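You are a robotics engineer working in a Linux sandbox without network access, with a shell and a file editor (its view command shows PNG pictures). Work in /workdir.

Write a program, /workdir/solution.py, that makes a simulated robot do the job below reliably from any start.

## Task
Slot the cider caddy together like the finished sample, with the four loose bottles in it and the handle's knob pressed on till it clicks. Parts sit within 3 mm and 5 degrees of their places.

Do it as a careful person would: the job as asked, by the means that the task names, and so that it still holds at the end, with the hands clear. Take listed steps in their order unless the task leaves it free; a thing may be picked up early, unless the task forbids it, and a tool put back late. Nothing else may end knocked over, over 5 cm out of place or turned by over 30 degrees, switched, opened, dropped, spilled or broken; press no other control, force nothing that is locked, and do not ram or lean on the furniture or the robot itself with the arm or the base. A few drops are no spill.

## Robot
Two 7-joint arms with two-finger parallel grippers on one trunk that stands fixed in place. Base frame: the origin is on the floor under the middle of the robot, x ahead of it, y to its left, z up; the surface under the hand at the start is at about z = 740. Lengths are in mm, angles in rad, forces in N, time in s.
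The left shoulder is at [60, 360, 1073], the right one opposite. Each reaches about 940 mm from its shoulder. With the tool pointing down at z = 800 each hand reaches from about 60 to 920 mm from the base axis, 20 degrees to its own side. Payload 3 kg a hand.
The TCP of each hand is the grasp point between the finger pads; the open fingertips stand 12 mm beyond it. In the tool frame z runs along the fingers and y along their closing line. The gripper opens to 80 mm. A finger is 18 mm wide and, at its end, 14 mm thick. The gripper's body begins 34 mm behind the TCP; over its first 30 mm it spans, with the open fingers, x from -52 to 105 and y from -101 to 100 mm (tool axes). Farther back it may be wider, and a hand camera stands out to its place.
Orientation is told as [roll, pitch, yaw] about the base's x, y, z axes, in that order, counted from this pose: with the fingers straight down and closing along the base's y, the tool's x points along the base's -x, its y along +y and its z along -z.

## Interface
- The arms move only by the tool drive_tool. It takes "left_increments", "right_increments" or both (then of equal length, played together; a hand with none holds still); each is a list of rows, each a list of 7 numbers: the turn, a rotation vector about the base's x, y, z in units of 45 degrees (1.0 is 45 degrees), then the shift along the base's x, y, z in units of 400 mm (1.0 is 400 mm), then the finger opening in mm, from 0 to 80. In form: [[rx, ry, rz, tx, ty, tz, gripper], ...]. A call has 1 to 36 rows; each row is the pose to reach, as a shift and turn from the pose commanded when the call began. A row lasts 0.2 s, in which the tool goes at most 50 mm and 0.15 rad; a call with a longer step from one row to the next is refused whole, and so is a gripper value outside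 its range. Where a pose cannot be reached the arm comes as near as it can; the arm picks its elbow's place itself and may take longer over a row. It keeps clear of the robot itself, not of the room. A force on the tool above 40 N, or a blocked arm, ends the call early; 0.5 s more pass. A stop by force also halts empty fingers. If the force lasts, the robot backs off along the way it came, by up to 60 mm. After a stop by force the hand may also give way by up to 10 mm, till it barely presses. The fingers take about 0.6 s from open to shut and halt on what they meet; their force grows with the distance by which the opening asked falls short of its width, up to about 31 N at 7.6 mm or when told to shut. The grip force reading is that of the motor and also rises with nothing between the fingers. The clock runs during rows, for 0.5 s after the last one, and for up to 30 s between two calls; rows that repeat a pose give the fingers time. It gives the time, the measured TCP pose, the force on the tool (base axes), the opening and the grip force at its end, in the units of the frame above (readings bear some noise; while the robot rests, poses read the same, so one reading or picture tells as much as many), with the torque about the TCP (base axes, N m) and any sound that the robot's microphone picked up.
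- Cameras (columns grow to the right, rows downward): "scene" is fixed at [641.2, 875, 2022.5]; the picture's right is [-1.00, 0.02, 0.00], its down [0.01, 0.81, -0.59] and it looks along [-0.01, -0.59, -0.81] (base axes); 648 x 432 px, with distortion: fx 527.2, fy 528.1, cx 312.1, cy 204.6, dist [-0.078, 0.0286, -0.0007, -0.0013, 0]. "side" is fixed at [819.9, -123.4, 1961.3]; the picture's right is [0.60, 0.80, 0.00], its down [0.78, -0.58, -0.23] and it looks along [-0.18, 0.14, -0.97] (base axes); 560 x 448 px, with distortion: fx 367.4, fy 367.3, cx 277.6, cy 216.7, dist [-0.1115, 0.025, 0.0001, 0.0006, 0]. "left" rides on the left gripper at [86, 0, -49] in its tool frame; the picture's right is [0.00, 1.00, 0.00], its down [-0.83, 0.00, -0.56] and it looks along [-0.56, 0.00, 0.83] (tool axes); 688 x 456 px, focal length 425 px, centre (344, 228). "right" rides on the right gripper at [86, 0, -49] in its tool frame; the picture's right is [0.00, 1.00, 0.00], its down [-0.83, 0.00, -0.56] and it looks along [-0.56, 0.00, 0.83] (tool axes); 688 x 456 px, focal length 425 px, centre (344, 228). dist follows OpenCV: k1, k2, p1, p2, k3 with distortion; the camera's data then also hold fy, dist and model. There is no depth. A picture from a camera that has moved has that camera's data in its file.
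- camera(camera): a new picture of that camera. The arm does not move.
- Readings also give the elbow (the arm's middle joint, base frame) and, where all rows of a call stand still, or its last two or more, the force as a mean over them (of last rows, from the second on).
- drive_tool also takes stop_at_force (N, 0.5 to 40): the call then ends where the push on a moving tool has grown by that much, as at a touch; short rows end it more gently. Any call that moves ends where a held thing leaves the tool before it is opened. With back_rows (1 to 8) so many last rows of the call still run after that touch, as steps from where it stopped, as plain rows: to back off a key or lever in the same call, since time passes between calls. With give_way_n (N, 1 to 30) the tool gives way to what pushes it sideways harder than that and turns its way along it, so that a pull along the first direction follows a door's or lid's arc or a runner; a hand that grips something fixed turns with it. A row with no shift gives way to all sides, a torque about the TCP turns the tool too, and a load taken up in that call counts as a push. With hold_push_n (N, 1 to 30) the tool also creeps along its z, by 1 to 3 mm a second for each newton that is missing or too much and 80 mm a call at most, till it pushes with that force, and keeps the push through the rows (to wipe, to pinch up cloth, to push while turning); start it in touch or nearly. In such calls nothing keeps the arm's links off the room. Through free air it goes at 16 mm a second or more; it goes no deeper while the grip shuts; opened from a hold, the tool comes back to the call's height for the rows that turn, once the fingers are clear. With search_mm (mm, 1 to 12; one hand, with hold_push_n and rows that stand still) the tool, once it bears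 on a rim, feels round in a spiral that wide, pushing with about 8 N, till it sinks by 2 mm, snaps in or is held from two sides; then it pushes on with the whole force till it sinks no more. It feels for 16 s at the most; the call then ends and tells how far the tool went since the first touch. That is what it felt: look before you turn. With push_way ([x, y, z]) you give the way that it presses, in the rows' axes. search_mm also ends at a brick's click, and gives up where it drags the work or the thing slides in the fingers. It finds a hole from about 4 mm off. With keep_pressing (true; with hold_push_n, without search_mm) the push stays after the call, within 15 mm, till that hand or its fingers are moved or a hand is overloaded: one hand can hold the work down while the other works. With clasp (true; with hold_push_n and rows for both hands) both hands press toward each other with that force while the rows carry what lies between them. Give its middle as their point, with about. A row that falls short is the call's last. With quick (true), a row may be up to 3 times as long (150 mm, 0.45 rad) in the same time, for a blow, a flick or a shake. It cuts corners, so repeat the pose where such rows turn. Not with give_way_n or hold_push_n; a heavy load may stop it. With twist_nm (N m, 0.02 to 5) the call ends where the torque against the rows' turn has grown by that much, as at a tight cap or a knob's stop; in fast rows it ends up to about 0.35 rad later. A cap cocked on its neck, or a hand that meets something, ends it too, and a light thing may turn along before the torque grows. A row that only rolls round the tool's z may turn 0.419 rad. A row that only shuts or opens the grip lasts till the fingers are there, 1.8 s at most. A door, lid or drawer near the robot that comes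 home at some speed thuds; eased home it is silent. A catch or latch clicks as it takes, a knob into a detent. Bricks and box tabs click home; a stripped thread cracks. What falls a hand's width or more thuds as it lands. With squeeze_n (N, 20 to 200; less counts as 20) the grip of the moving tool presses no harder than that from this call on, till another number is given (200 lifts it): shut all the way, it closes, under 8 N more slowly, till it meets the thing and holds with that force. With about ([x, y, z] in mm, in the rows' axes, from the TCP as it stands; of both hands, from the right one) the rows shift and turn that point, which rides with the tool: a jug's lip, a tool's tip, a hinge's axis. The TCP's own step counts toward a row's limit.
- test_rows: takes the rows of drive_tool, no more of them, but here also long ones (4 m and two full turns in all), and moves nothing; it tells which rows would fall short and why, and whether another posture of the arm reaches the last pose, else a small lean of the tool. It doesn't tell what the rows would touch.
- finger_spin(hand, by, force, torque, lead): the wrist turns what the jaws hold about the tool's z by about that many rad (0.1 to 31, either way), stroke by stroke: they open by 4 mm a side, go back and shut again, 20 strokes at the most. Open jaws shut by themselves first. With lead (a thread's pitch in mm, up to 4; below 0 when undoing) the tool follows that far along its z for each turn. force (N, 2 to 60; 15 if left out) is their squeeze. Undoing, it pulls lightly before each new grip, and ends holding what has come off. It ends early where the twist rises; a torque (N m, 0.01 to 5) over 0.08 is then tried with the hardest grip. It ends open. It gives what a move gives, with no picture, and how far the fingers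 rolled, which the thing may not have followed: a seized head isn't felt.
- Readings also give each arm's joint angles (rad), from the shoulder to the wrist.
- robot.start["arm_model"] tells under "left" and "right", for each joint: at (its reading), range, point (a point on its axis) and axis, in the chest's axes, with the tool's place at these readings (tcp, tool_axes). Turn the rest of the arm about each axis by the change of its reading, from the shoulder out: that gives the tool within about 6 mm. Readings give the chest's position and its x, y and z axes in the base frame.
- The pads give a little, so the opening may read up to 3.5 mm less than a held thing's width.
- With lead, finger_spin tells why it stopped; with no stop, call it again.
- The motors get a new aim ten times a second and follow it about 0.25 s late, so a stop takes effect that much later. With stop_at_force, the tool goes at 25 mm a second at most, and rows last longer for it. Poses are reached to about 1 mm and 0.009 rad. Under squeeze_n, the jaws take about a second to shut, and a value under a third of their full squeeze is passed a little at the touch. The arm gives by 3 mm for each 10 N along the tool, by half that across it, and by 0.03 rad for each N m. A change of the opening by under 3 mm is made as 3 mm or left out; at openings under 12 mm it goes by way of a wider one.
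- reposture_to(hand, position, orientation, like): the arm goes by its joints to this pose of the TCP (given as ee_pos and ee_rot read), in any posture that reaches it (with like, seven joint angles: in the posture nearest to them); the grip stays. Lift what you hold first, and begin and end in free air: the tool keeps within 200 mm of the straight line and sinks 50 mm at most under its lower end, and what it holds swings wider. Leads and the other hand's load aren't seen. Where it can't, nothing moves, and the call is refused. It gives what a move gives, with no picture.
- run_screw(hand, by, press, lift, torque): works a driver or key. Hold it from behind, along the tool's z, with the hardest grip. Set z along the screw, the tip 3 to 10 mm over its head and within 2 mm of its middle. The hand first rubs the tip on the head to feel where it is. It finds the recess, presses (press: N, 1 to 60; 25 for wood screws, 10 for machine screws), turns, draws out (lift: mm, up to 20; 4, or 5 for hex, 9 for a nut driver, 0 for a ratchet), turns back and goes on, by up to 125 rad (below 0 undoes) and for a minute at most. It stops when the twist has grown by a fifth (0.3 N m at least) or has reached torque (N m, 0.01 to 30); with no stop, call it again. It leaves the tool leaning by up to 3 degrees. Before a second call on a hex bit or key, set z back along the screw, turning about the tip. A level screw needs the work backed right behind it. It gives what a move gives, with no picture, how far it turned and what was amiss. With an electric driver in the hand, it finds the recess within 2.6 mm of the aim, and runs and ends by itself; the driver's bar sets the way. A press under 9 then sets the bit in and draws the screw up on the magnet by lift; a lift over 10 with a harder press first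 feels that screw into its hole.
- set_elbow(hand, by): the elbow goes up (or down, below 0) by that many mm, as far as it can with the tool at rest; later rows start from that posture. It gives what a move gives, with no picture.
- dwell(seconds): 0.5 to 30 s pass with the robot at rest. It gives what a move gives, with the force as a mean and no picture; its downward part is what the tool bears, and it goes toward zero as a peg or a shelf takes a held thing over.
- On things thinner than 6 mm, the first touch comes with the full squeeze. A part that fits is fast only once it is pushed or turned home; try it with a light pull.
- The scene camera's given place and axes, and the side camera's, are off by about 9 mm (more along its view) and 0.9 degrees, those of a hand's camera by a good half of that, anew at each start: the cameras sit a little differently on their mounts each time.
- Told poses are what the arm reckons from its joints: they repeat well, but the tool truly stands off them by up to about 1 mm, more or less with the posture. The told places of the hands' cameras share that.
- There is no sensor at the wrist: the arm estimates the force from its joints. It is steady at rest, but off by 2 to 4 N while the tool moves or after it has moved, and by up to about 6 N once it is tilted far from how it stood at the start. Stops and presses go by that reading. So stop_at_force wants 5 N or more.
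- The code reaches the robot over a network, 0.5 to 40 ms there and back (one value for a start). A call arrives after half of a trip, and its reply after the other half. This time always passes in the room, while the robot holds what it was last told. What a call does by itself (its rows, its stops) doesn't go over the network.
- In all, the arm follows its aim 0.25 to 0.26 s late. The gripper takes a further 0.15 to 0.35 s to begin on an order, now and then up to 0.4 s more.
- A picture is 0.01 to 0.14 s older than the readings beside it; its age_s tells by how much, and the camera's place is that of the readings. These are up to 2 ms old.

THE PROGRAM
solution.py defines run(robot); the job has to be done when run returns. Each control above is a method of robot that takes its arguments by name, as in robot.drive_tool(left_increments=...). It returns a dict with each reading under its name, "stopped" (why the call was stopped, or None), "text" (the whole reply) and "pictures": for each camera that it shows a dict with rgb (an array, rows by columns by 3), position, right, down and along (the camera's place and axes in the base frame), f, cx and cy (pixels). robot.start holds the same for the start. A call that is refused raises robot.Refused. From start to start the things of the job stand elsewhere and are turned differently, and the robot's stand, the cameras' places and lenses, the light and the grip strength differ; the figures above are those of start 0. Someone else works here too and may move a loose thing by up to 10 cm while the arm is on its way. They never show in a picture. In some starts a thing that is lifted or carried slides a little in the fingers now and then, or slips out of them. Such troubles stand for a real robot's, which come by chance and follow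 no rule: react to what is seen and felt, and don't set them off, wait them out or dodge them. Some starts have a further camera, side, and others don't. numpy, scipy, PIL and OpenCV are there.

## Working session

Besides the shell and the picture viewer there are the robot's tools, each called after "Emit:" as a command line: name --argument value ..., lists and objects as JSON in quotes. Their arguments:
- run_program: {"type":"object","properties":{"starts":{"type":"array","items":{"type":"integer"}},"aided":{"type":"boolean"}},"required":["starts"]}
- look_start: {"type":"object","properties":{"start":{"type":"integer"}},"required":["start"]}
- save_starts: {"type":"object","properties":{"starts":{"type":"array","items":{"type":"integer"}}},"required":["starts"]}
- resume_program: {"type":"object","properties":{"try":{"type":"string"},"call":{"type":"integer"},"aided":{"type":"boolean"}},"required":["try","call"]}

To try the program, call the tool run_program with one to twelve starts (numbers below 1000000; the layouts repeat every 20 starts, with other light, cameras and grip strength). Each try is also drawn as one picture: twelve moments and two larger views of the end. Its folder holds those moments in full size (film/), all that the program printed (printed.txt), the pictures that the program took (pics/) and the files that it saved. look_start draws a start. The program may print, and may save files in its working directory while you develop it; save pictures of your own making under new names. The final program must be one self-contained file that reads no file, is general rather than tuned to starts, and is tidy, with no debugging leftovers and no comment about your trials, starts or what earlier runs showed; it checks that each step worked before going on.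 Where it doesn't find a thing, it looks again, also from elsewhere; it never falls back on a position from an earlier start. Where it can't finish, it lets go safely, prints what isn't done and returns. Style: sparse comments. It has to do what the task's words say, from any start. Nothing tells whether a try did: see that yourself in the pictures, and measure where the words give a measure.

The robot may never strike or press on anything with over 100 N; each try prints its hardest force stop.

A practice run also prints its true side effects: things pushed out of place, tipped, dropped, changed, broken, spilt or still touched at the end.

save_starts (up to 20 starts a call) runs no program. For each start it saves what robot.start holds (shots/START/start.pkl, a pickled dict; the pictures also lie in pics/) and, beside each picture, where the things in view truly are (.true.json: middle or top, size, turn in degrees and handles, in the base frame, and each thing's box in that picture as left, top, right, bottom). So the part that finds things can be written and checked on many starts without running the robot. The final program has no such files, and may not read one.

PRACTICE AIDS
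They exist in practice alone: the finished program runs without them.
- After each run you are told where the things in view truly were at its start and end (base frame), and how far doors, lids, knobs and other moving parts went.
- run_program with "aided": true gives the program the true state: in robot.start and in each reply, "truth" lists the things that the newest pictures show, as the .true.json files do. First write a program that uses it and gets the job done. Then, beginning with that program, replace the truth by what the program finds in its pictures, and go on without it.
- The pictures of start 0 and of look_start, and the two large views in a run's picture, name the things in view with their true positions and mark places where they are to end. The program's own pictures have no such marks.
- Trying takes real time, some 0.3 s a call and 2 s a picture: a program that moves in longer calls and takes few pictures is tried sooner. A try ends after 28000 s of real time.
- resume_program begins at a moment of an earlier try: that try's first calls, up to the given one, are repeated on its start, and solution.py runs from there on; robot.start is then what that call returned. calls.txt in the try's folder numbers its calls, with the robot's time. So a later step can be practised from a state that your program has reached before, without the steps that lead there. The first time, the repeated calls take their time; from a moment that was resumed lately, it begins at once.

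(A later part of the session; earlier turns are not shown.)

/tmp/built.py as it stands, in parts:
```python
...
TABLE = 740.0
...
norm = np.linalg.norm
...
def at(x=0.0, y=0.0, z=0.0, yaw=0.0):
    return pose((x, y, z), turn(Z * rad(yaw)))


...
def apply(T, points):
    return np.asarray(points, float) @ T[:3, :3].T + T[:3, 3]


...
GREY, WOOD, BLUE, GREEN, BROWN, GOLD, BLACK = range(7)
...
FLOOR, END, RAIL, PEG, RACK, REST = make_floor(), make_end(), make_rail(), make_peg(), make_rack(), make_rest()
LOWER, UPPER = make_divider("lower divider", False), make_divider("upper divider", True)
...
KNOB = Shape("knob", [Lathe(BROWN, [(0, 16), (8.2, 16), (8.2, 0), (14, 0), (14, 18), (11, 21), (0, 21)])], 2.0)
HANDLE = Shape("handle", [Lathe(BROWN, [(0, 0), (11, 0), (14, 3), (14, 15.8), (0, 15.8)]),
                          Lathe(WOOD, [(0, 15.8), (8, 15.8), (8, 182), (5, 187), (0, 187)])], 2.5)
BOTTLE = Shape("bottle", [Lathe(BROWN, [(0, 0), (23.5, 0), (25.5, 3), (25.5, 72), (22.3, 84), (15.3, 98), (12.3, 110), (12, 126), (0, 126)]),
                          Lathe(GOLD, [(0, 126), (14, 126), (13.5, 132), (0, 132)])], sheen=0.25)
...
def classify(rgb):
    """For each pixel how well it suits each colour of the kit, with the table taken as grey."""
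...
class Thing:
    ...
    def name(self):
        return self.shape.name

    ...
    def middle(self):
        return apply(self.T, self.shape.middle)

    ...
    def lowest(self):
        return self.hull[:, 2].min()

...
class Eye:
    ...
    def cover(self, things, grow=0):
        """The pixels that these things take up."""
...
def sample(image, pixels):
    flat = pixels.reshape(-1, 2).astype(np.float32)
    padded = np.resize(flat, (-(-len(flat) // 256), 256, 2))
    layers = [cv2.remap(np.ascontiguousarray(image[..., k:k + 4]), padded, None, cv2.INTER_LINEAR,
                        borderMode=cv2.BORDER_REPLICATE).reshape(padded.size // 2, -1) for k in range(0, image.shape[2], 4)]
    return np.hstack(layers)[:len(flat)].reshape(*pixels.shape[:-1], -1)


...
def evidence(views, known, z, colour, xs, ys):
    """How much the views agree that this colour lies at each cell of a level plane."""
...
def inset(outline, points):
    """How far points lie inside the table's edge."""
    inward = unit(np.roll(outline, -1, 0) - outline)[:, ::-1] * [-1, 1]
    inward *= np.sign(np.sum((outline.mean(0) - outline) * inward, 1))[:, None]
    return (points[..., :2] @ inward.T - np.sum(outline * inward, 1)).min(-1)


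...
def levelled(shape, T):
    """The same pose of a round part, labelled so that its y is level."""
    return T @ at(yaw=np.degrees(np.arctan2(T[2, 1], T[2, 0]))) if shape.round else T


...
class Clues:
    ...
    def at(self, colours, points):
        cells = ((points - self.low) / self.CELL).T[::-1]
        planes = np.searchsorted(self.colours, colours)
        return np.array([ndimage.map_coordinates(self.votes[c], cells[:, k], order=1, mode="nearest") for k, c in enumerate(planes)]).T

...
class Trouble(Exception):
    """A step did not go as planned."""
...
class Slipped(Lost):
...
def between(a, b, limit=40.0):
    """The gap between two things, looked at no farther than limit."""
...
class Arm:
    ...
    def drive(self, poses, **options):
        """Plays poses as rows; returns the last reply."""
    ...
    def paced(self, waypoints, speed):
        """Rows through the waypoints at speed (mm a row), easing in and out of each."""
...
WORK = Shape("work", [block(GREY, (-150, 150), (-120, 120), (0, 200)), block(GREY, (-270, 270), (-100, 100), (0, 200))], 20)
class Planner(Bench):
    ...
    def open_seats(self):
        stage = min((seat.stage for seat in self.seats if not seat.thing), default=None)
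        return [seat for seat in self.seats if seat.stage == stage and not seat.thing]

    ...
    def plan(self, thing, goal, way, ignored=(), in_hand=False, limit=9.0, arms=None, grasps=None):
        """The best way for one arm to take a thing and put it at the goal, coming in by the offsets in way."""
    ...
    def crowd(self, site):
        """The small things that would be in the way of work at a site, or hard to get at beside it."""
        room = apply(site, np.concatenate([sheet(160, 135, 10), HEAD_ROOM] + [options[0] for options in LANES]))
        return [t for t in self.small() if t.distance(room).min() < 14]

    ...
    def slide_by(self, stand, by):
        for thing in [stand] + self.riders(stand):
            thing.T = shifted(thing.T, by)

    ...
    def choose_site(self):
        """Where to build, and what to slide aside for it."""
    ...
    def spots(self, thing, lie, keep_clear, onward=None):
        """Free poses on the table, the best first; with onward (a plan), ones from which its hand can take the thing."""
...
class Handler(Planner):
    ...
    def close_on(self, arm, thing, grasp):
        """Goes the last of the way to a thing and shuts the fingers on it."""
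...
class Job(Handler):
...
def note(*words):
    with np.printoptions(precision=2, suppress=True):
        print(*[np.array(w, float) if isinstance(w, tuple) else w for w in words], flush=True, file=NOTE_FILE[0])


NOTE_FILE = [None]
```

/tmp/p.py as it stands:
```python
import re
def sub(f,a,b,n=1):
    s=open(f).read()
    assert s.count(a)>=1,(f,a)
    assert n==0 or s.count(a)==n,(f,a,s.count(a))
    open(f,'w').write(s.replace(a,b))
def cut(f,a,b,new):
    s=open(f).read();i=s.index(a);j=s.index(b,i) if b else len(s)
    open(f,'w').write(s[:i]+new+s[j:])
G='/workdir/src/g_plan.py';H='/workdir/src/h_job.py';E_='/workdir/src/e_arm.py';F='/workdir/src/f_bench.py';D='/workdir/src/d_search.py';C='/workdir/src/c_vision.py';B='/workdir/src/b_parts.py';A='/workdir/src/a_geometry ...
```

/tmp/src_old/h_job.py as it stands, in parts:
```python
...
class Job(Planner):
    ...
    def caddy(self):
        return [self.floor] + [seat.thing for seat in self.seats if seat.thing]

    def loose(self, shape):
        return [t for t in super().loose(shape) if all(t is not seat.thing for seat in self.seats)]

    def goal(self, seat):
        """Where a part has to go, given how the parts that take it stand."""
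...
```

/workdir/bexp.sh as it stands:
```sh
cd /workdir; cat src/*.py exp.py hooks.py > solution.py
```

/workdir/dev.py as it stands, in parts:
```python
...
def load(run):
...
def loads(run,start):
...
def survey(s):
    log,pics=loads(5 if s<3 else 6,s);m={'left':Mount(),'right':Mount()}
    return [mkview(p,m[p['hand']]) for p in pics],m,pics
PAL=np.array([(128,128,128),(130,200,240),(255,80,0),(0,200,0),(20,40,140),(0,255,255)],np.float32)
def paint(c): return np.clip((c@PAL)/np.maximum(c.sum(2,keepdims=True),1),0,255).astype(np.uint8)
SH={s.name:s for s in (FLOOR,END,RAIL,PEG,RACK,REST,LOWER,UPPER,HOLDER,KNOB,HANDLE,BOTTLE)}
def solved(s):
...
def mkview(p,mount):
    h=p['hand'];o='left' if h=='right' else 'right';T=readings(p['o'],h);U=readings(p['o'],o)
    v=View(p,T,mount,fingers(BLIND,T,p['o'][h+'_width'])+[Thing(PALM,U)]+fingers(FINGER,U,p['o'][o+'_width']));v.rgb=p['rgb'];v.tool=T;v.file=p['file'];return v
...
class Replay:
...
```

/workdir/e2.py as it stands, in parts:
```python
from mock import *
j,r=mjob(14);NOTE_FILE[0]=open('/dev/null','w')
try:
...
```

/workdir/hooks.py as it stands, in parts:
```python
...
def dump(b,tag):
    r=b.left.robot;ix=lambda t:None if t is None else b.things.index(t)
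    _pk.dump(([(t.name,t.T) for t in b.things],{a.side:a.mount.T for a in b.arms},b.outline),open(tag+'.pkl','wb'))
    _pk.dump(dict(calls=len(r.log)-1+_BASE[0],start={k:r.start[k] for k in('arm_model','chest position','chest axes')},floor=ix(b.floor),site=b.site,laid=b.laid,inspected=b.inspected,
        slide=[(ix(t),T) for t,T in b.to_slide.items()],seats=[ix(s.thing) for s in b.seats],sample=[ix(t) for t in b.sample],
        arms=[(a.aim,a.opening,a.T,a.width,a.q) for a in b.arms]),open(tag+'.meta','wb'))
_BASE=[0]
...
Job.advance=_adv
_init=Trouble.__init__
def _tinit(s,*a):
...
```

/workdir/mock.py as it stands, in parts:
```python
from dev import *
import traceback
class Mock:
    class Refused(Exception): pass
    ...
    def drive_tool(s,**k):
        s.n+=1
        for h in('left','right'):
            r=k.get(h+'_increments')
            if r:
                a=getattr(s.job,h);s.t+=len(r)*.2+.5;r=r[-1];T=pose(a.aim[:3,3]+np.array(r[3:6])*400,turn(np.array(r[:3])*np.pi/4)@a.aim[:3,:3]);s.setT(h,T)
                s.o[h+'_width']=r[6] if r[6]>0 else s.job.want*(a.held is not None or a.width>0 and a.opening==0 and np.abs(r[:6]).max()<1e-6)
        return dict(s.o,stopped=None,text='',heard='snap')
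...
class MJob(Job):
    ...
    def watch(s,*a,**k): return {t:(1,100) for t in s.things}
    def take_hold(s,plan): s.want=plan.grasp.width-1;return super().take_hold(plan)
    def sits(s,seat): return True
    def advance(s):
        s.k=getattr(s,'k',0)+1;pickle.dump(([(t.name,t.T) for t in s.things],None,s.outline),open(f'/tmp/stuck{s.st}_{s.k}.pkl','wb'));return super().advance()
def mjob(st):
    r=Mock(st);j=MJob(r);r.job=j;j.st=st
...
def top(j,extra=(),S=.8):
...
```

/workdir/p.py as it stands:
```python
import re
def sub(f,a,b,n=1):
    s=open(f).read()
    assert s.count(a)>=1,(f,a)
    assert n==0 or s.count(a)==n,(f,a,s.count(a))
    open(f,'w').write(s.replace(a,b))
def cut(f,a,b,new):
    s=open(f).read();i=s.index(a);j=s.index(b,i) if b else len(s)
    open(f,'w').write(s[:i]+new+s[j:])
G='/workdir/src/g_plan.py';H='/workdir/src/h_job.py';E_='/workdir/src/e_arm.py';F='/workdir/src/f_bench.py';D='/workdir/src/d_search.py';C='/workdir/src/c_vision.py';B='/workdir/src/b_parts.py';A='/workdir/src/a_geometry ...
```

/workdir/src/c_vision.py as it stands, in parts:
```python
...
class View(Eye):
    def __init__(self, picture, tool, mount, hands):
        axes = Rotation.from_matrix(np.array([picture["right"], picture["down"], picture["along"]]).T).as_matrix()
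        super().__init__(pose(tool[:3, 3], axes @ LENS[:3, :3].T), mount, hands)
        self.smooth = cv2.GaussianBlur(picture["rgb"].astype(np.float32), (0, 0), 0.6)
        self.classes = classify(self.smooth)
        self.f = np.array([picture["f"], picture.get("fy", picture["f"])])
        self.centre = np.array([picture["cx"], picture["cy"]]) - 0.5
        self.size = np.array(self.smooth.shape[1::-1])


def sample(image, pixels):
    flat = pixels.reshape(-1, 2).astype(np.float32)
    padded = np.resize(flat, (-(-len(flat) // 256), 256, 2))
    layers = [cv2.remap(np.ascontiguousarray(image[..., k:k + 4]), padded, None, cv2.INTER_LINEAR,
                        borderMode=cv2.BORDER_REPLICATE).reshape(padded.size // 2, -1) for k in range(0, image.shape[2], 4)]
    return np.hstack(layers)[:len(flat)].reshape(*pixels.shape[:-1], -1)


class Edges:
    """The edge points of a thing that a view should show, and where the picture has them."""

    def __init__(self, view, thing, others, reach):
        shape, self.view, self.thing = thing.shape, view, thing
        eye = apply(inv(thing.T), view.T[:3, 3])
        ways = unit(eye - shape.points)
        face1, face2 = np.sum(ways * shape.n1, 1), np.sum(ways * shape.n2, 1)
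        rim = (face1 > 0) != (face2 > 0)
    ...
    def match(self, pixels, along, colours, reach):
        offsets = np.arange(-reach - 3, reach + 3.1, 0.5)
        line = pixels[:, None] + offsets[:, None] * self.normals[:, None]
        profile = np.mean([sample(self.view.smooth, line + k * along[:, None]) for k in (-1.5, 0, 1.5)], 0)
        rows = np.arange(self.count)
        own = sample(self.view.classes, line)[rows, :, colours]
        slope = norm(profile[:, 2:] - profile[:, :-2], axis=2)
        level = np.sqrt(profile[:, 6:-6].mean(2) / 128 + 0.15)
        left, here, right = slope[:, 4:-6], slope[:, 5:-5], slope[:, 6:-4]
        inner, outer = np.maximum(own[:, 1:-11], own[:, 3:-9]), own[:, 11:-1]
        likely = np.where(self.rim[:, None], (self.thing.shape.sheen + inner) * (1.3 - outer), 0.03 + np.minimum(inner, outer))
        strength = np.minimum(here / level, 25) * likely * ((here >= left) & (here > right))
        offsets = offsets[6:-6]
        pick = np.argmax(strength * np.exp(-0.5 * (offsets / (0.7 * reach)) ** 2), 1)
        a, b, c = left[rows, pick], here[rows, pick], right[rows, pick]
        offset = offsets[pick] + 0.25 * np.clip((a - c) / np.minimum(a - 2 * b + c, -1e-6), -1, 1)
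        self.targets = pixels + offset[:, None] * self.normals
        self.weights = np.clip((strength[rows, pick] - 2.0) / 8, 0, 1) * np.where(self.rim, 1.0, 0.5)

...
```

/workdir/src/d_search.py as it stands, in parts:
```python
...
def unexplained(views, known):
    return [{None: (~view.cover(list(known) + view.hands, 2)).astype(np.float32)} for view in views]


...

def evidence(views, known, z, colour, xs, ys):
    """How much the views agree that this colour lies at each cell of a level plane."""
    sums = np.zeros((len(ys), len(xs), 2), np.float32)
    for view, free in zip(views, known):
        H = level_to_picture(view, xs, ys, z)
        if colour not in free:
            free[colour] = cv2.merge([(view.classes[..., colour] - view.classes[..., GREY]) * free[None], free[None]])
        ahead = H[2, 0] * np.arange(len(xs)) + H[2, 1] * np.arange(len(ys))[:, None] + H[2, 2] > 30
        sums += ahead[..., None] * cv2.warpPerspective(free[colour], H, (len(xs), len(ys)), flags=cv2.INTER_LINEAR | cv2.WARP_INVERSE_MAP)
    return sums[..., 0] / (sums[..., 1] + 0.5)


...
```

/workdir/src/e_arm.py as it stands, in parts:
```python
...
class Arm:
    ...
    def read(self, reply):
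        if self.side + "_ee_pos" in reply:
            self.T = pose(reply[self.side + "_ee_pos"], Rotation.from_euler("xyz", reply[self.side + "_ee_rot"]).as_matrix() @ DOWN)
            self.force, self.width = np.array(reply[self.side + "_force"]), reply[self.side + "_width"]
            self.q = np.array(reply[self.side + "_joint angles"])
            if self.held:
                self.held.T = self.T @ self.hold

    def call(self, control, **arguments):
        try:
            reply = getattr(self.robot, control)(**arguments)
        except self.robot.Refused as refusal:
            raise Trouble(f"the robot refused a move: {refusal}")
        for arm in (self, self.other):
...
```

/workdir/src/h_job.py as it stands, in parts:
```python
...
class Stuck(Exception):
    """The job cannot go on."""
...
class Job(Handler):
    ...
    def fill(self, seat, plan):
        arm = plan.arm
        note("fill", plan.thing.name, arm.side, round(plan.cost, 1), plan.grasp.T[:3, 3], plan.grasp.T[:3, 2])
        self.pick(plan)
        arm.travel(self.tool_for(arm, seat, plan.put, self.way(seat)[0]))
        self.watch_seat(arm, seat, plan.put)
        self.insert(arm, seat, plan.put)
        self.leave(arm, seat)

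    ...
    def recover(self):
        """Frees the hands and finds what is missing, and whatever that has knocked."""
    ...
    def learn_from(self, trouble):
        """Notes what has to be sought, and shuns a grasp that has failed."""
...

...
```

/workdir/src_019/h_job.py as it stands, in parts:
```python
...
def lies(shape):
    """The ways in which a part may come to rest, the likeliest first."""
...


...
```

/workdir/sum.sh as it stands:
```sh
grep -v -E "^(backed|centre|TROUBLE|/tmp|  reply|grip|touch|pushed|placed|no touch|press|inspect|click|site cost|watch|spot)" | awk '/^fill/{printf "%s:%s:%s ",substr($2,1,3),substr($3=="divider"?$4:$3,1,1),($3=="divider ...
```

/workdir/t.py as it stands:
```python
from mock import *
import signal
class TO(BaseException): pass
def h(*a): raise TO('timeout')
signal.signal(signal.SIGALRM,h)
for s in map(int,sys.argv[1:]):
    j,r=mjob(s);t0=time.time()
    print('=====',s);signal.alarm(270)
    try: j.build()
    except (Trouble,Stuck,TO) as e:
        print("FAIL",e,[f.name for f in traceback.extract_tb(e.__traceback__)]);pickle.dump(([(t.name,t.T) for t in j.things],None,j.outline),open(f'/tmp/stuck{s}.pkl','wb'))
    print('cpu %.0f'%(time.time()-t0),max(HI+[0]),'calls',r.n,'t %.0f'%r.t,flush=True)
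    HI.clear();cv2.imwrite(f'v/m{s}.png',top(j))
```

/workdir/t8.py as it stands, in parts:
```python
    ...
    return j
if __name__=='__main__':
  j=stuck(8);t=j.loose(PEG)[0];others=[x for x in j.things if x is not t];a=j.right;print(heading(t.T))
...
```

```bash
cd /workdir && cat > q.py <<'EOF'
from p import *
sub(E_,'''        if self.held:
            cost *= 1 + (lowest[:, None] + lowest) / 200
        else:
            cost += 4 * norm(ways[..., :2], axis=2) * (np.minimum(lowest[:, None], lowest) < 145)
        checked, refusals = set(), 0
        for _ in range(200):
            previous, chain = dijkstra(cost, indices=0, return_predecessors=True)[1], [1]
''','''        cost *= 1 + bool(self.held) * (lowest[:, None] + lowest) / 200
        checked, refusals = set(), 0
        for attempt in range(200):
            too_low = np.minimum(lowest[:, None], lowest) < max(2 * attempt - 120, 0 if self.held else 145)
            previous, chain = dijkstra(cost + 5 * norm(ways[..., :2], axis=2) * too_low, indices=0, return_predecessors=True)[1], [1]
''')
sub('mock.py','import traceback\n','import traceback,warnings\nwarnings.simplefilter("ignore")\n')
EOF
python3 q.py; (python3 t.py 14 16 18 2>&1 | sh sum.sh > /tmp/m1 &  python3 t.py 19 0 1 2>&1| sh sum.sh >/tmp/m2; wait); cat /tmp/m1 /tmp/m2
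```

```text
#14 rehearsal [590.  32. 740.] 90.0 [0.   0.61 3.46 3.93 0.57 0.55 3.52 4.54 2.12 2.28 0.45 0.35 0.53 0.45 6.17 2.64]
[>knob r 5.5] (nw) low:l:3.5 upp:r:3.9 end:l:0.6 end:r:0.6 peg:l:5.2 peg:r:5.5 rai:r:2.1 rai:l:2.3 bot:l:1.2 bot:l:1.7 bot:r:0.8 bot:r:1.2 han:l:6.2 kno:r:5.1 cpu 116 274 calls 362 t 755

#16 rehearsal [654. -16. 740.] 106.0 [0.   0.83 3.86 3.41 0.65 0.73 5.08 3.7  2.16 3.1  0.49 0.36 0.52 0.46 4.99 2.43]
[>peg r 1.4] (nw) low:l:3.9 upp:r:3.4 end:l:0.6 end:r:0.7 [>peg r 2.3] peg:l:8.1 peg:r:5.9 (nw) rai:l:2.2 rai:r:3.1 bot:l:0.9 bot:l:0.9 bot:r:1.1 bot:r:1.2 han:l:5.0 kno:r:5.1 cpu 117 254 calls 374 t 774

#18 rehearsal [598.  64. 740.] 82.0 [0.   0.82 3.14 3.86 0.42 0.62 7.16 2.13 2.21 3.44 0.43 0.34 0.56 0.46 5.7  2.88]
rehearsal [582.  96. 740.] 90.0 [0.   0.75 3.07 3.9  0.45 0.66 3.51 4.84 2.1  2.63 0.36 0.26 0.62 0.54 5.74 2.93]
[>peg r 1.4] (nw) [>knob r 4.6] (nw) low:l:3.1 upp:r:3.9 end:l:0.5 end:r:0.7 [>bottle l 1.5] [>peg r 1.4] peg:l:4.9 peg:r:7.9 rai:l:2.1 rai:r:2.6 bot:l:0.9 bot:l:1.2 bot:r:1.2 bot:r:1.1 han:l:5.7 kno:r:5.3 cpu 137 303 calls 415 t 873

#19 rehearsal [590. 136. 740.] 98.0 [0.   0.59 5.81 4.28 0.76 0.59 3.67 4.44 2.29 4.13 0.34 0.26 0.7  0.72 4.68 2.98]
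low:l:5.8 upp:r:4.3 end:l:0.8 end:r:0.6 peg:l:4.4 peg:r:5.2 rai:l:2.3 rai:r:4.1 bot:l:1.1 bot:l:1.8 bot:r:0.9 bot:r:1.1 han:l:4.7 kno:r:5.4 cpu 117 274 calls 347 t 719

#0 rehearsal [614. -16. 740.] 90.0 [0.   0.72 4.43 3.92 0.55 0.66 4.34 3.75 2.23 2.31 0.52 0.42 0.47 0.39 3.84 2.53]
[>knob r 5.4] [>bottle r 1.4] low:l:4.4 upp:r:3.9 end:l:0.6 end:r:0.7 [>peg r 5.3] peg:l:5.5 [>bottle r 1.5] peg:r:4.7 rai:l:2.2 rai:r:2.3 bot:l:1.0 bot:l:1.3 bot:r:1.1 bot:r:1.3 han:l:3.8 kno:r:5.6 cpu 126 274 calls 415 t 877

#1 rehearsal [598. 120. 740.] 82.0 [0.   0.61 3.69 4.73 0.73 0.58 3.52 4.03 2.14 2.33 0.38 0.27 0.64 0.54 6.08 3.06]
[>peg r 1.5] [>knob l 5.7] low:l:3.7 upp:r:4.7 end:l:0.7 end:r:0.6 peg:l:8.1 [>bottle r 1.3] peg:r:6.1 rai:r:2.1 rai:l:2.3 bot:l:1.1 bot:l:1.8 bot:r:1.6 bot:r:2.9 han:l:6.1 [>knob l 9.8] kno:r:6.1 cpu 124 281 calls 423 t 903
```

```bash
cd /workdir && rm -rf src_020 && cp -r src src_020 && cat > tf.py <<'EOF'
# tf.py seed n : mock with one part lying at a random place when its turn comes
from mock import *
import signal
class TO(BaseException): pass
def h(*a): raise TO('timeout')
signal.signal(signal.SIGALRM,h)
def staged(st,shape,rng):
    j,r=mjob(st);NOTE_FILE[0]=open('/dev/null','w')
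    j.floor=j.loose(FLOOR)[0]
    f=f'/tmp/site{st}.pkl'
    if not os.path.exists(f):
        site,sl=j.choose_site();pickle.dump((site,[(j.things.index(t),T) for t,T in sl.items()]),open(f,'wb'))
    site,sl=pickle.load(open(f,'rb'));j.site=site
    for k,T in sl: j.slide_by(j.things[k],T[:3,3]-j.things[k].p)
    for t in j.crowd(site): t.T=next(j.spots(t,lies(t.shape)[0],[Thing(WORK,site)]))
    j.floor.T=site;j.laid=True
    seats=[s for s in j.seats if s.shape is shape];seat=seats[rng.integers(len(seats))]
    for s in j.seats[:j.seats.index(seat)]:
        t=min(j.loose(s.shape),key=lambda t:norm(t.p-j.goal(s)[:3,3]));t.T=j.goal(s);s.thing=t
    j.inspected=len(j.caddy())
    thing=min(j.loose(shape),key=lambda t:norm(t.p-j.goal(seat)[:3,3]));a,b=thing.middle,apply(j.goal(seat),shape.middle)
    L=lies(shape)
    for _ in range(999):
        k=rng.integers(1,len(L)) if len(L)>1 else 0
        p=a+(b-a)*rng.random()+rng.normal(size=3)*60;thing.T=levelled(shape,at(*p[:2],TABLE,rng.random()*360)@L[k]) if k!=2 or shape is not KNOB else at(*p[:2],TABLE)@L[k]
        if inset(j.outline,thing.hull).min()>0 and all(between(thing,t,5)>0 for t in j.things if t is not thing): break
    NOTE_FILE[0]=None
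    return j,seat,thing,k
if __name__=='__main__':
  for n in map(int,sys.argv[1:]):
    rng=np.random.default_rng(n);shape=[LOWER,END,PEG,RAIL,BOTTLE,HANDLE,KNOB,UPPER][n%8];st=[0,1,3,5,9,14,16,19][rng.integers(8)]
    j,seat,thing,k=staged(st,shape,rng);t0=time.time()
    print('=====',f'{n}/{st}/{shape.name[:3]}{k}/{thing.middle[0]:.0f},{thing.middle[1]:.0f}/gap{min(between(thing,t,60) for t in j.things if t is not thing):.0f}');signal.alarm(200)
    im=top(j,[thing.hull],.5);j.things[:]=[t for t in j.things if t is thing or t not in j.loose(shape)]
    try:
        for _ in range(8):
            try: j.advance()
            except Trouble as e:
                print('T:',e,[f.name for f in traceback.extract_tb(e.__traceback__)][2:]);j.learn_from(e);j.recover()
            if thing in j.caddy(): break
        else: raise Stuck('loop')
    except (Trouble,Stuck,TO) as e:
        print("FAIL",e,[f.name for f in traceback.extract_tb(e.__traceback__)][2:]);cv2.imwrite(f'v/f{n}.png',im)
    signal.alarm(0);print('cpu %.0f'%(time.time()-t0),flush=True)
EOF
sed -i 's/note("fill", plan.thing.name, arm.side, /note("fill", plan.thing.name, arm.side + "+" * bool(plan.giver), /' src/h_job.py
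sed -i 's/substr(\$3=="divider"?\$4:\$3,1,1)/($3=="divider"?$4:$3)/; s/substr(\$(NF-1),1,1)/$(NF-1)/' sum.sh
(timeout 560 python3 tf.py 0 1 2 3 2>&1 | sh sum.sh > /tmp/m1 &  timeout 560 python3 tf.py 4 5 6 7 2>&1| sh sum.sh >/tmp/m2; wait); cat /tmp/m1 /tmp/m2 | grep .
```

```text
#0/16/low1/806,263/gap0 low:right+:8.7 T: the lower divider is not where it was ['advance', '<genexpr>', 'work_on', 'serve', 'fill', 'pick', 'hand_over', 'close_on']
Traceback (most recent call last):
  File "/workdir/tf.py", line 37, in <module>
    try: j.advance()
         ~~~~~~~~~^^
  File "/workdir/mock.py", line 28, in advance
    s.k=getattr(s,'k',0)+1;pickle.dump(([(t.name,t.T) for t in s.things],None,s.outline),open(f'/tmp/stuck{s.st}_{s.k}.pkl','wb'));return super().advance()
                                                                                                                                          ~~~~~~~~~~~~~~~^^
  File "/tmp/built.py", line 2385, in advance
    if seats and not any(self.work_on(seat) for seat in seats):
                     ~~~^^^^^^^^^^^^^^^^^^^^^^^^^^^^^^^^^^^^^^
  File "/tmp/built.py", line 2385, in <genexpr>
    if seats and not any(self.work_on(seat) for seat in seats):
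                         ~~~~~~~~~~~~^^^^^^
  File "/tmp/built.py", line 2368, in work_on
    or self.serve(seat, self.plan_seat(seat, leeway=6)) or self.serve(seat, handover(()))
                                                           ~~~~~~~~~~^^^^^^^^^^^^^^^^^^^^
  File "/tmp/built.py", line 2352, in serve
    self.fill(seat, plan)
    ~~~~~~~~~^^^^^^^^^^^^
  File "/tmp/built.py", line 2313, in fill
    self.pick(plan)
    ~~~~~~~~~^^^^^^
  File "/tmp/built.py", line 1880, in pick
    self.hand_over(plan)
    ~~~~~~~~~~~~~~^^^^^^
  File "/tmp/built.py", line 1872, in hand_over
    self.close_on(taker, thing, plan.grasp)
    ~~~~~~~~~~~~~^^^^^^^^^^^^^^^^^^^^^^^^^^
  File "/tmp/built.py", line 1839, in close_on
    raise Lost(thing)
dev.Lost: the lower divider is not where it was
During handling of the above exception, another exception occurred:
Traceback (most recent call last):
  File "/workdir/tf.py", line 39, in <module>
    print('T:',e,[f.name for f in traceback.extract_tb(e.__traceback__)][2:]);j.learn_from(e);j.recover()
                                                                                              ~~~~~~~~~^^
  File "/tmp/built.py", line 2422, in recover
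    views = self.find_caddy() if thing is self.floor and len(self.caddy()) > 1 else self.find_again(thing)
                                                                                    ~~~~~~~~~~~~~~~^^^^^^^
  File "/tmp/built.py", line 2053, in find_again
    if self.hunt(thing, views, area) < 0.25:
       ~~~~~~~~~^^^^^^^^^^^^^^^^^^^^
  File "/tmp/built.py", line 2033, in hunt
    clues = Clues(sorted(set(thing.shape.colours)), views, self.things, self.outline, area)
  File "/tmp/built.py", line 742, in __init__
    images.append(cv2.merge([depth] + [view.classes[..., c] * (1.7 - 0.8 * expected[c]) - 0.7 for c in colours]))
                                       ^^^^^^^^^^^^
AttributeError: 'Eye' object has no attribute 'classes'
#4/14/bot1/612,-181/gap19 [>bottle right 0.7] (nw) bot:right:1.0 cpu 17
#5/14/han0/441,138/gap26 [>handle left 9.0] T: no clear way for the left arm ['advance', '<genexpr>', 'work_on', '<genexpr>', 'shift', 'set_down', 'travel']
FAIL no place to put the handle down ['free_hands', 'put_away']
cpu 127
#6/5/kno2/529,-366/gap3 FAIL no way to bring the knob to its place ['advance']
cpu 9
#7/19/upp1/659,25/gap8 upp:left+:5.2 T: the upper divider is not where it was ['advance', '<genexpr>', 'work_on', 'serve', 'fill', 'pick', 'hand_over', 'close_on']
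Traceback (most recent call last):
  File "/workdir/tf.py", line 37, in <module>
    try: j.advance()
         ~~~~~~~~~^^
  File "/workdir/mock.py", line 28, in advance
    s.k=getattr(s,'k',0)+1;pickle.dump(([(t.name,t.T) for t in s.things],None,s.outline),open(f'/tmp/stuck{s.st}_{s.k}.pkl','wb'));return super().advance()
                                                                                                                                          ~~~~~~~~~~~~~~~^^
  File "/tmp/built.py", line 2385, in advance
    if seats and not any(self.work_on(seat) for seat in seats):
                     ~~~^^^^^^^^^^^^^^^^^^^^^^^^^^^^^^^^^^^^^^
  File "/tmp/built.py", line 2385, in <genexpr>
    if seats and not any(self.work_on(seat) for seat in seats):
                         ~~~~~~~~~~~~^^^^^^
  File "/tmp/built.py", line 2368, in work_on
    or self.serve(seat, self.plan_seat(seat, leeway=6)) or self.serve(seat, handover(()))
                                                           ~~~~~~~~~~^^^^^^^^^^^^^^^^^^^^
  File "/tmp/built.py", line 2352, in serve
    self.fill(seat, plan)
    ~~~~~~~~~^^^^^^^^^^^^
  File "/tmp/built.py", line 2313, in fill
    self.pick(plan)
    ~~~~~~~~~^^^^^^
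  File "/tmp/built.py", line 1880, in pick
    self.hand_over(plan)
    ~~~~~~~~~~~~~~^^^^^^
  File "/tmp/built.py", line 1872, in hand_over
    self.close_on(taker, thing, plan.grasp)
    ~~~~~~~~~~~~~^^^^^^^^^^^^^^^^^^^^^^^^^^
  File "/tmp/built.py", line 1839, in close_on
    raise Lost(thing)
dev.Lost: the upper divider is not where it was
During handling of the above exception, another exception occurred:
Traceback (most recent call last):
  File "/workdir/tf.py", line 39, in <module>
    print('T:',e,[f.name for f in traceback.extract_tb(e.__traceback__)][2:]);j.learn_from(e);j.recover()
                                                                                              ~~~~~~~~~^^
  File "/tmp/built.py", line 2422, in recover
    views = self.find_caddy() if thing is self.floor and len(self.caddy()) > 1 else self.find_again(thing)
                                                                                    ~~~~~~~~~~~~~~~^^^^^^^
  File "/tmp/built.py", line 2053, in find_again
    if self.hunt(thing, views, area) < 0.25:
       ~~~~~~~~~^^^^^^^^^^^^^^^^^^^^
  File "/tmp/built.py", line 2033, in hunt
    clues = Clues(sorted(set(thing.shape.colours)), views, self.things, self.outline, area)
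  File "/tmp/built.py", line 742, in __init__
    images.append(cv2.merge([depth] + [view.classes[..., c] * (1.7 - 0.8 * expected[c]) - 0.7 for c in colours]))
                                       ^^^^^^^^^^^^
AttributeError: 'Eye' object has no attribute 'classes'
```

```bash
cd /workdir && cat > q.py <<'EOF'
from p import *
sub('mock.py',"    def take_hold(s,plan): s.want=plan.grasp.width-1;return super().take_hold(plan)\n","    def close_on(s,arm,thing,grasp): arm.want=grasp.width-1;return super().close_on(arm,thing,grasp)\n")
sub('mock.py',"s.job.want*","getattr(a,'want',0)*")
sub('hooks.py',"_init=Trouble.__init__","""_snap=Arm.snap
def _sn(a):
    v=_snap(a);v.pic=a.robot.pics-1;return v
Arm.snap=_sn
_hunt=Handler.hunt;_HN=[0]
def _h(b,thing,views,area):
    _HN[0]+=1;note('hunt',_HN[0],thing.name,thing.middle,'pics',[v.pic for v in views],'call',len(b.left.robot.log)-1+_BASE[0])
    _pk.dump(dict(thing=(thing.name,thing.T),things=[(t.name,t.T) for t in b.things],pics=[v.pic for v in views],area=area,mounts={a.side:a.mount.T for a in b.arms},outline=b.outline,
        hunches=[b.goal(s) for s in b.open_seats() if s.shape is thing.shape]),open('h%02d.pkl'%_HN[0],'wb'))
    return _hunt(b,thing,views,area)
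Handler.hunt=_h
_move=Arm.move;_DROPPED=set();_RNG=[None]
def _mv(a,*w,speed=36.0,opening=None):
    P=globals().get('INJECT',{})
    if a.held and speed==30 and a.held not in _DROPPED and P:
        if _RNG[0] is None: _RNG[0]=np.random.default_rng(int(_time.time()*1000)%2**31)
        _DROPPED.add(a.held)
        if _RNG[0].random()<P.get(a.held.shape,0):
            poses=a.paced(w,speed);k=int(_RNG[0].uniform(.05,1)*len(poses));t=a.held
            if k>0: a.drive(poses[:k])
            note('INJECT',t.name,t.middle,'low',round(t.lowest-TABLE),'call',len(a.robot.log)-1+_BASE[0])
            a.held=None;a.opening=min(80,a.width+12);a.drive((poses[k:]+poses[-1:]*3)[:3])
            raise Slipped(t)
    return _move(a,*w,speed=speed,opening=opening)
Arm.move=_mv
_init=Trouble.__init__""")
EOF
python3 q.py; : > exp.py; sh bexp.sh; python3 -c "import solution"; 
nohup sh -c 'python3 tf.py 0 1 2 3 7 8 9 10 11 12 13 14 15 16 17 18 19 20 21 22 23 24 25 26 27 28 29 30 31 > /tmp/f1.log 2>&1' >/dev/null 2>&1 &
nohup sh -c 'for i in $(seq 40); do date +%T; ps aux --sort=-rss | head -12 | cut -c1-150; sleep 120; done > /tmp/ps.log' >/dev/null 2>&1 &
```

```text
(no output)
```

Emit:
run_program --starts '[0,2,4,5,7,8,13,17]' --aided true

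```text
start 0: the simulator could not run this start; take another

start 2: the simulator could not run this start; take another

start 4: the simulator could not run this start; take another

start 5: the simulator could not run this start; take another

start 7: the program did not end by itself; ended at 76 s after 64 calls; force stops 0; side effects: none; picture: runs/020_start7/film.png
truly, at the start (base frame, mm): caddy floor middle [576.0, -80.0, 754.0], turned -44.0 degrees; caddy divider middle [714.0, 115.0, 778.0], turned 26.0 degrees; caddy divider middle [665.0, -275.0, 778.0], turned 0.0 degrees; caddy end middle [665.0, 214.0, 849.0], turned 26.0 degrees; locking peg middle [412.0, -40.0, 766.0], turned -34.0 degrees; caddy rail middle [689.0, 164.0, 773.0], turned 26.0 degrees; caddy end middle [665.0, -385.0, 849.0], turned 0.0 degrees; locking peg middle [440.0, -363.0, 766.0], turned -84.0 degrees; caddy rail middle [665.0, -330.0, 773.0], turned 0.0 degrees; pear cider bottle middle [659.0, 372.0, 806.0], turned -127.0 degrees; pear cider bottle middle [558.0, 355.0, 806.0], turned -47.0 degrees; pear cider bottle middle [624.0, -456.0, 806.0], turned -112.0 degrees; pear cider bottle middle [851.0, -268.0, 806.0], turned -163.0 degrees; caddy handle middle [470.0, 193.0, 764.0], turned -1.0 degrees; handle knob middle [559.0, -241.0, 751.0], turned -127.0 degrees; key holder middle [500.0, -290.0, 755.0], turned -90.0 degrees
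truly, at the end (base frame, mm): caddy floor middle [576.0, -80.0, 754.0], turned -44.0 degrees; caddy divider middle [714.0, 115.0, 778.0], turned 26.0 degrees; caddy divider middle [665.0, -275.0, 778.0], turned 0.0 degrees; caddy end middle [665.0, 214.0, 849.0], turned 26.0 degrees; locking peg middle [412.0, -40.0, 766.0], turned -34.0 degrees; caddy rail middle [689.0, 164.0, 773.0], turned 26.0 degrees; caddy end middle [665.0, -385.0, 849.0], turned 0.0 degrees; locking peg middle [440.0, -363.0, 766.0], turned -84.0 degrees; caddy rail middle [665.0, -330.0, 773.0], turned 0.0 degrees; pear cider bottle middle [659.0, 372.0, 806.0], turned -127.0 degrees; pear cider bottle middle [558.0, 355.0, 806.0], turned -47.0 degrees; pear cider bottle middle [624.0, -456.0, 806.0], turned -112.0 degrees; pear cider bottle middle [851.0, -268.0, 806.0], turned -163.0 degrees; caddy handle middle [470.0, 193.0, 764.0], turned -1.0 degrees; handle knob middle [559.0, -241.0, 751.0], turned -127.0 degrees

start 8: the simulator could not run this start; take another

start 13: the simulator could not run this start; take another

start 17: the simulator could not run this start; take another
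```

```bash
cd /workdir; free -m; head -60 /tmp/ps.log | cut -c1-160; ls runs | tail -3; ls runs/020_start7; cat runs/020_start7/printed.txt | tail; tail -3 runs/020_start7/calls.txt; dmesg 2>/dev/null | tail -5; cat /sys/fs/cgroup/memory.max /sys/fs/cgroup/memory.events 2>/dev/null
```

```text
               total        used        free      shared  buff/cache   available
Mem:            3984         284        3796          13          55        3700
Swap:              0           0           0
04:11:03
USER       PID %CPU %MEM    VSZ   RSS TTY      STAT START   TIME COMMAND
root         1  0.2  0.3  66008 14244 ?        S<Ll Dec29   1:01 /process_api --firecracker-init --addr 0.0.0.0:2024 --max-ws-buffer-size 32768 --bloc
agent     7145  0.0  0.1   7112  4228 ?        R    04:11   0:00 ps aux --sort=-rss
agent     7133  0.0  0.1   5260  4180 ?        S    04:11   0:00 sh -c for i in $(seq 40); do date +%T; ps aux --sort=-rss | head -12 | cut -c1-150; s
agent     7132  0.0  0.1   5260  4152 ?        S    04:11   0:00 sh -c python3 tf.py 0 1 2 3 7 8 9 10 11 12 13 14 15 16 17 18 19 20 21 22 23 24 25 26 
agent     7147  0.0  0.0   7696  3324 ?        S    04:11   0:00 cut -c1-150
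agent     7146  0.0  0.0   7696  3224 ?        S    04:11   0:00 head -12
agent      434  0.0  0.0   5976  3152 ?        Ss   Dec29   0:00 bash /dev/fd/3
root       433  0.0  0.0   1400  1152 ?        S    Dec29   0:04 line_io_tools/binary_backend --uid 1000 --gid 1000 --startup-timeout 60 --env {"AWS_C
root         2  0.0  0.0      0     0 ?        S    Dec29   0:00 [kthreadd]
04:13:03
USER       PID %CPU %MEM    VSZ   RSS TTY      STAT START   TIME COMMAND
root         1  0.2  0.5  77104 22992 ?        S<Ll Dec29   1:02 /process_api --firecracker-init --addr 0.0.0.0:2024 --max-ws-buffer-size 32768 --bloc
04:28:28
USER       PID %CPU %MEM    VSZ   RSS TTY      STAT START   TIME COMMAND
root         1  0.2  0.5  75856 21752 ?        S<Ll Dec29   1:14 /process_api --firecracker-init --addr 0.0.0.0:2024 --max-ws-buffer-size 32768 --bloc
04:32:58
USER       PID %CPU %MEM    VSZ   RSS TTY      STAT START   TIME COMMAND
root         1  0.2  0.3  79856 15336 ?        S<Ll Dec29   1:18 /process_api --firecracker-init --addr 0.0.0.0:2024 --max-ws-buffer-size 32768 --bloc
agent     9026  2.9  0.1   7112  4180 ?        R    04:33   0:03 ps aux --sort=-rss
04:37:08
USER       PID %CPU %MEM    VSZ   RSS TTY      STAT START   TIME COMMAND
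root         1  0.2  0.3  66256 14376 ?        S<Ll Dec29   1:18 /process_api --firecracker-init --addr 0.0.0.0:2024 --max-ws-buffer-size 32768 --bloc
agent     9170  0.0  0.1   7112  4204 ?        R    04:37   0:00 ps aux --sort=-rss
agent     9172  0.0  0.0   7696  3356 ?        S    04:37   0:00 cut -c1-150
agent     9171  0.0  0.0   7696  3152 ?        S    04:37   0:00 head -12
020_start5
020_start7
020_start8
calls.txt
film
film.png
notes.txt
pics
printed.txt
solution.py
62 69.8 s test_rows
63 74.5 s drive_tool
64 76.0 s drive_tool
```

```bash
cd /workdir && cat /tmp/f1.log | sh sum.sh | grep . | cut -c1-260; ps aux | grep -E "tf.py|solution" | grep -v grep | cut -c1-150
```

```text
#0/16/low1/806,263/gap0 low:right+:8.7 cpu 8
#1/5/end1/694,-151/gap3 FAIL no way to bring the end to its place ['advance']
cpu 4
#2/16/peg1/472,88/gap2 rai:left:2.2 rai:right:3.1 FAIL no way to bring the peg to its place ['advance']
cpu 36
#3/16/rai1/653,145/gap0 FAIL no way to bring the rail to its place ['advance']
cpu 8
#7/19/upp1/659,25/gap8 upp:left+:5.2 cpu 9
#8/14/low1/747,160/gap8 low:right+:5.1 cpu 5
#9/5/end1/692,-168/gap6 FAIL no way to bring the end to its place ['advance']
cpu 4
#10/16/peg1/671,-191/gap34 rai:left:2.2 rai:right:3.1 FAIL no way to bring the peg to its place ['advance']
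cpu 31
#11/1/rai1/603,116/gap8 FAIL no way to bring the rail to its place ['advance']
cpu 7
#12/9/bot1/593,307/gap5 FAIL timeout ['advance', '<genexpr>', 'work_on', '<genexpr>', 'shift', '<genexpr>', 'spots', '_amin', 'h']
cpu 892
#13/19/han0/673,349/gap23 FAIL timeout ['advance', '<genexpr>', 'work_on', '<genexpr>', 'shift', 'plan', 'taking', 'cheapest', 'solve', 'h']
cpu 400
#14/1/kno2/477,161/gap43 kno:right+:13.2 cpu 17
#15/19/upp1/675,11/gap12 upp:left+:6.1 cpu 6
#16/9/low1/464,190/gap8 low:left+:6.4 cpu 6
#17/14/end1/853,-397/gap2 FAIL no way to bring the end to its place ['advance']
cpu 4
#18/19/peg3/633,267/gap26 peg:right+:6.9 cpu 14
#19/9/rai1/714,-36/gap8 [>rail left+ 8.8] rai:left:2.1 cpu 15
#20/19/bot1/630,319/gap18 [>bottle left 1.0] bot:left:0.6 cpu 10
#21/3/han0/456,4/gap14 [>handle left 8.6] han:left:6.7 cpu 5
#22/16/kno1/458,-148/gap56 kno:right+:17.4 cpu 25
#23/0/upp1/768,-166/gap39 upp:left+:4.7 cpu 8
#24/5/low1/700,-9/gap7 low:right+:8.3 cpu 7
#25/9/end1/512,367/gap-13 FAIL no way to bring the end to its place ['advance']
cpu 5
#26/16/peg2/669,-299/gap19 [>peg right 11.2] peg:left:7.2 cpu 9
#27/0/rai1/715,-125/gap7 FAIL no way to bring the rail to its place ['advance']
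cpu 5
#28/14/bot1/647,-147/gap13 bot:left+:4.1 cpu 13
#29/19/han0/605,300/gap8 FAIL no way to bring the handle to its place ['advance']
cpu 4
#30/0/kno1/512,-368/gap56 FAIL no way to bring the knob to its place ['advance']
cpu 24
#31/9/upp1/624,-20/gap8 FAIL no way to bring the upper divider to its place ['advance']
cpu 6
```

```bash
cd /workdir && cat > q.py <<'EOF'
from p import *
sub(C,'''        self.smooth = cv2.GaussianBlur(picture["rgb"].astype(np.float32), (0, 0), 0.6)
        self.classes = classify(self.smooth)
''','''        smooth = cv2.GaussianBlur(picture["rgb"].astype(np.float32), (0, 0), 0.6)
        self.smooth = (smooth * 256).astype(np.uint16)
        self.classes = [(layer * 255).astype(np.uint8) for layer in np.moveaxis(classify(smooth), -1, 0)]
''')
sub(C,'''        self.size = np.array(self.smooth.shape[1::-1])
''','''        self.size = np.array(smooth.shape[1::-1])

    def shade(self, colour):
        return self.classes[colour] / np.float32(255)
''')
cut(C,'def sample(image','class Edges','''def sample(image, pixels):
    flat = pixels.reshape(-1, 2).astype(np.float32)
    padded = np.resize(flat, (-(-len(flat) // 256), 256, 2))
    values = cv2.remap(image, padded, None, cv2.INTER_LINEAR, borderMode=cv2.BORDER_REPLICATE)
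    return values.reshape(padded.size // 2, -1)[:len(flat)].reshape(*pixels.shape[:-1], -1)


''')
sub(C,"for k in (-1.5, 0, 1.5)], 0)","for k in (-1.5, 0, 1.5)], 0) / 256")
sub(C,"        own = sample(self.view.classes, line)[rows, :, colours]\n","        own = sum(sample(self.view.classes[c], line)[..., 0] / 255 * (colours == c)[:, None] for c in set(colours))\n")
sub(D,"return [{None: (~view.cover(list(known) + view.hands, 2)).astype(np.float32)} for view in views]","return [~view.cover(list(known) + view.hands, 2) for view in views]")
sub(D,'''def evidence(views, known, z''','''def evidence(views, masks, z''')
sub(D,"for view, free in zip(views, known):","for view, free in zip(views, masks):")
sub(D,'''        if colour not in free:
            free[colour] = cv2.merge([(view.classes[..., colour] - view.classes[..., GREY]) * free[None], free[None]])
''','''        votes = cv2.merge([(view.shade(colour) - view.shade(GREY)) * free, free.astype(np.float32)])
''')
sub(D,"cv2.warpPerspective(free[colour], H","cv2.warpPerspective(votes, H")
sub(D,"view.classes[..., c] * (1.7","view.shade(c) * (1.7")
sub('dev.py',"def paint(c): return","def paint(c):\n    c=np.stack(c,-1)/255;return")
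EOF
python3 q.py; cat > q.py <<'EOF'
from dev import *
import resource
r=Replay(16,22) if 0 else Replay(15,14)
j=Job(r);t0=time.time()
try: j.survey()
except End as e: print(e)
print(time.time()-t0,resource.getrusage(0).ru_maxrss/1e3,len(j.things))
th=pickle.load(open('runs/015_start14/s01.pkl','rb'))[0]
print([round(norm(t.p-T[:3,3]),1) for t,(n,T) in zip(j.things,th)])
EOF
cat > q2.py <<'EOF'
from mock import *
import resource
log,pics=loads(15,14);th,ms,ol=pickle.load(open('runs/015_start14/s01.pkl','rb'))
j,r=mjob(14);del j.things[:]
it=iter(pics)
def nxt():
    p=next(it);return mkview(p,getattr(j,p['hand']).mount)
j.tour=lambda stops:[nxt() for _ in range(18)];j.glance=lambda *a,**k:nxt()
t0=time.time();j.survey();print(time.time()-t0,resource.getrusage(0).ru_maxrss/1e3,len(j.things))
print([round(float(norm(t.p-T[:3,3])),1) for t,(n,T) in zip(j.things,th)])
EOF
python3 q2.py
```

```text
20.95616865158081 424.268 34
[0.0, 0.0, 0.0, 0.0, 0.0, 0.0, 0.0, 0.0, 0.0, 0.0, 0.0, 0.0, 0.0, 0.0, 0.0, 0.0, 0.0, 0.0, 0.0, 0.0, 0.0, 0.0, 0.0, 0.0, 0.0, 0.0, 0.0, 0.1, 0.1, 0.1, 0.1, 0.0, 0.0, 0.0]
```

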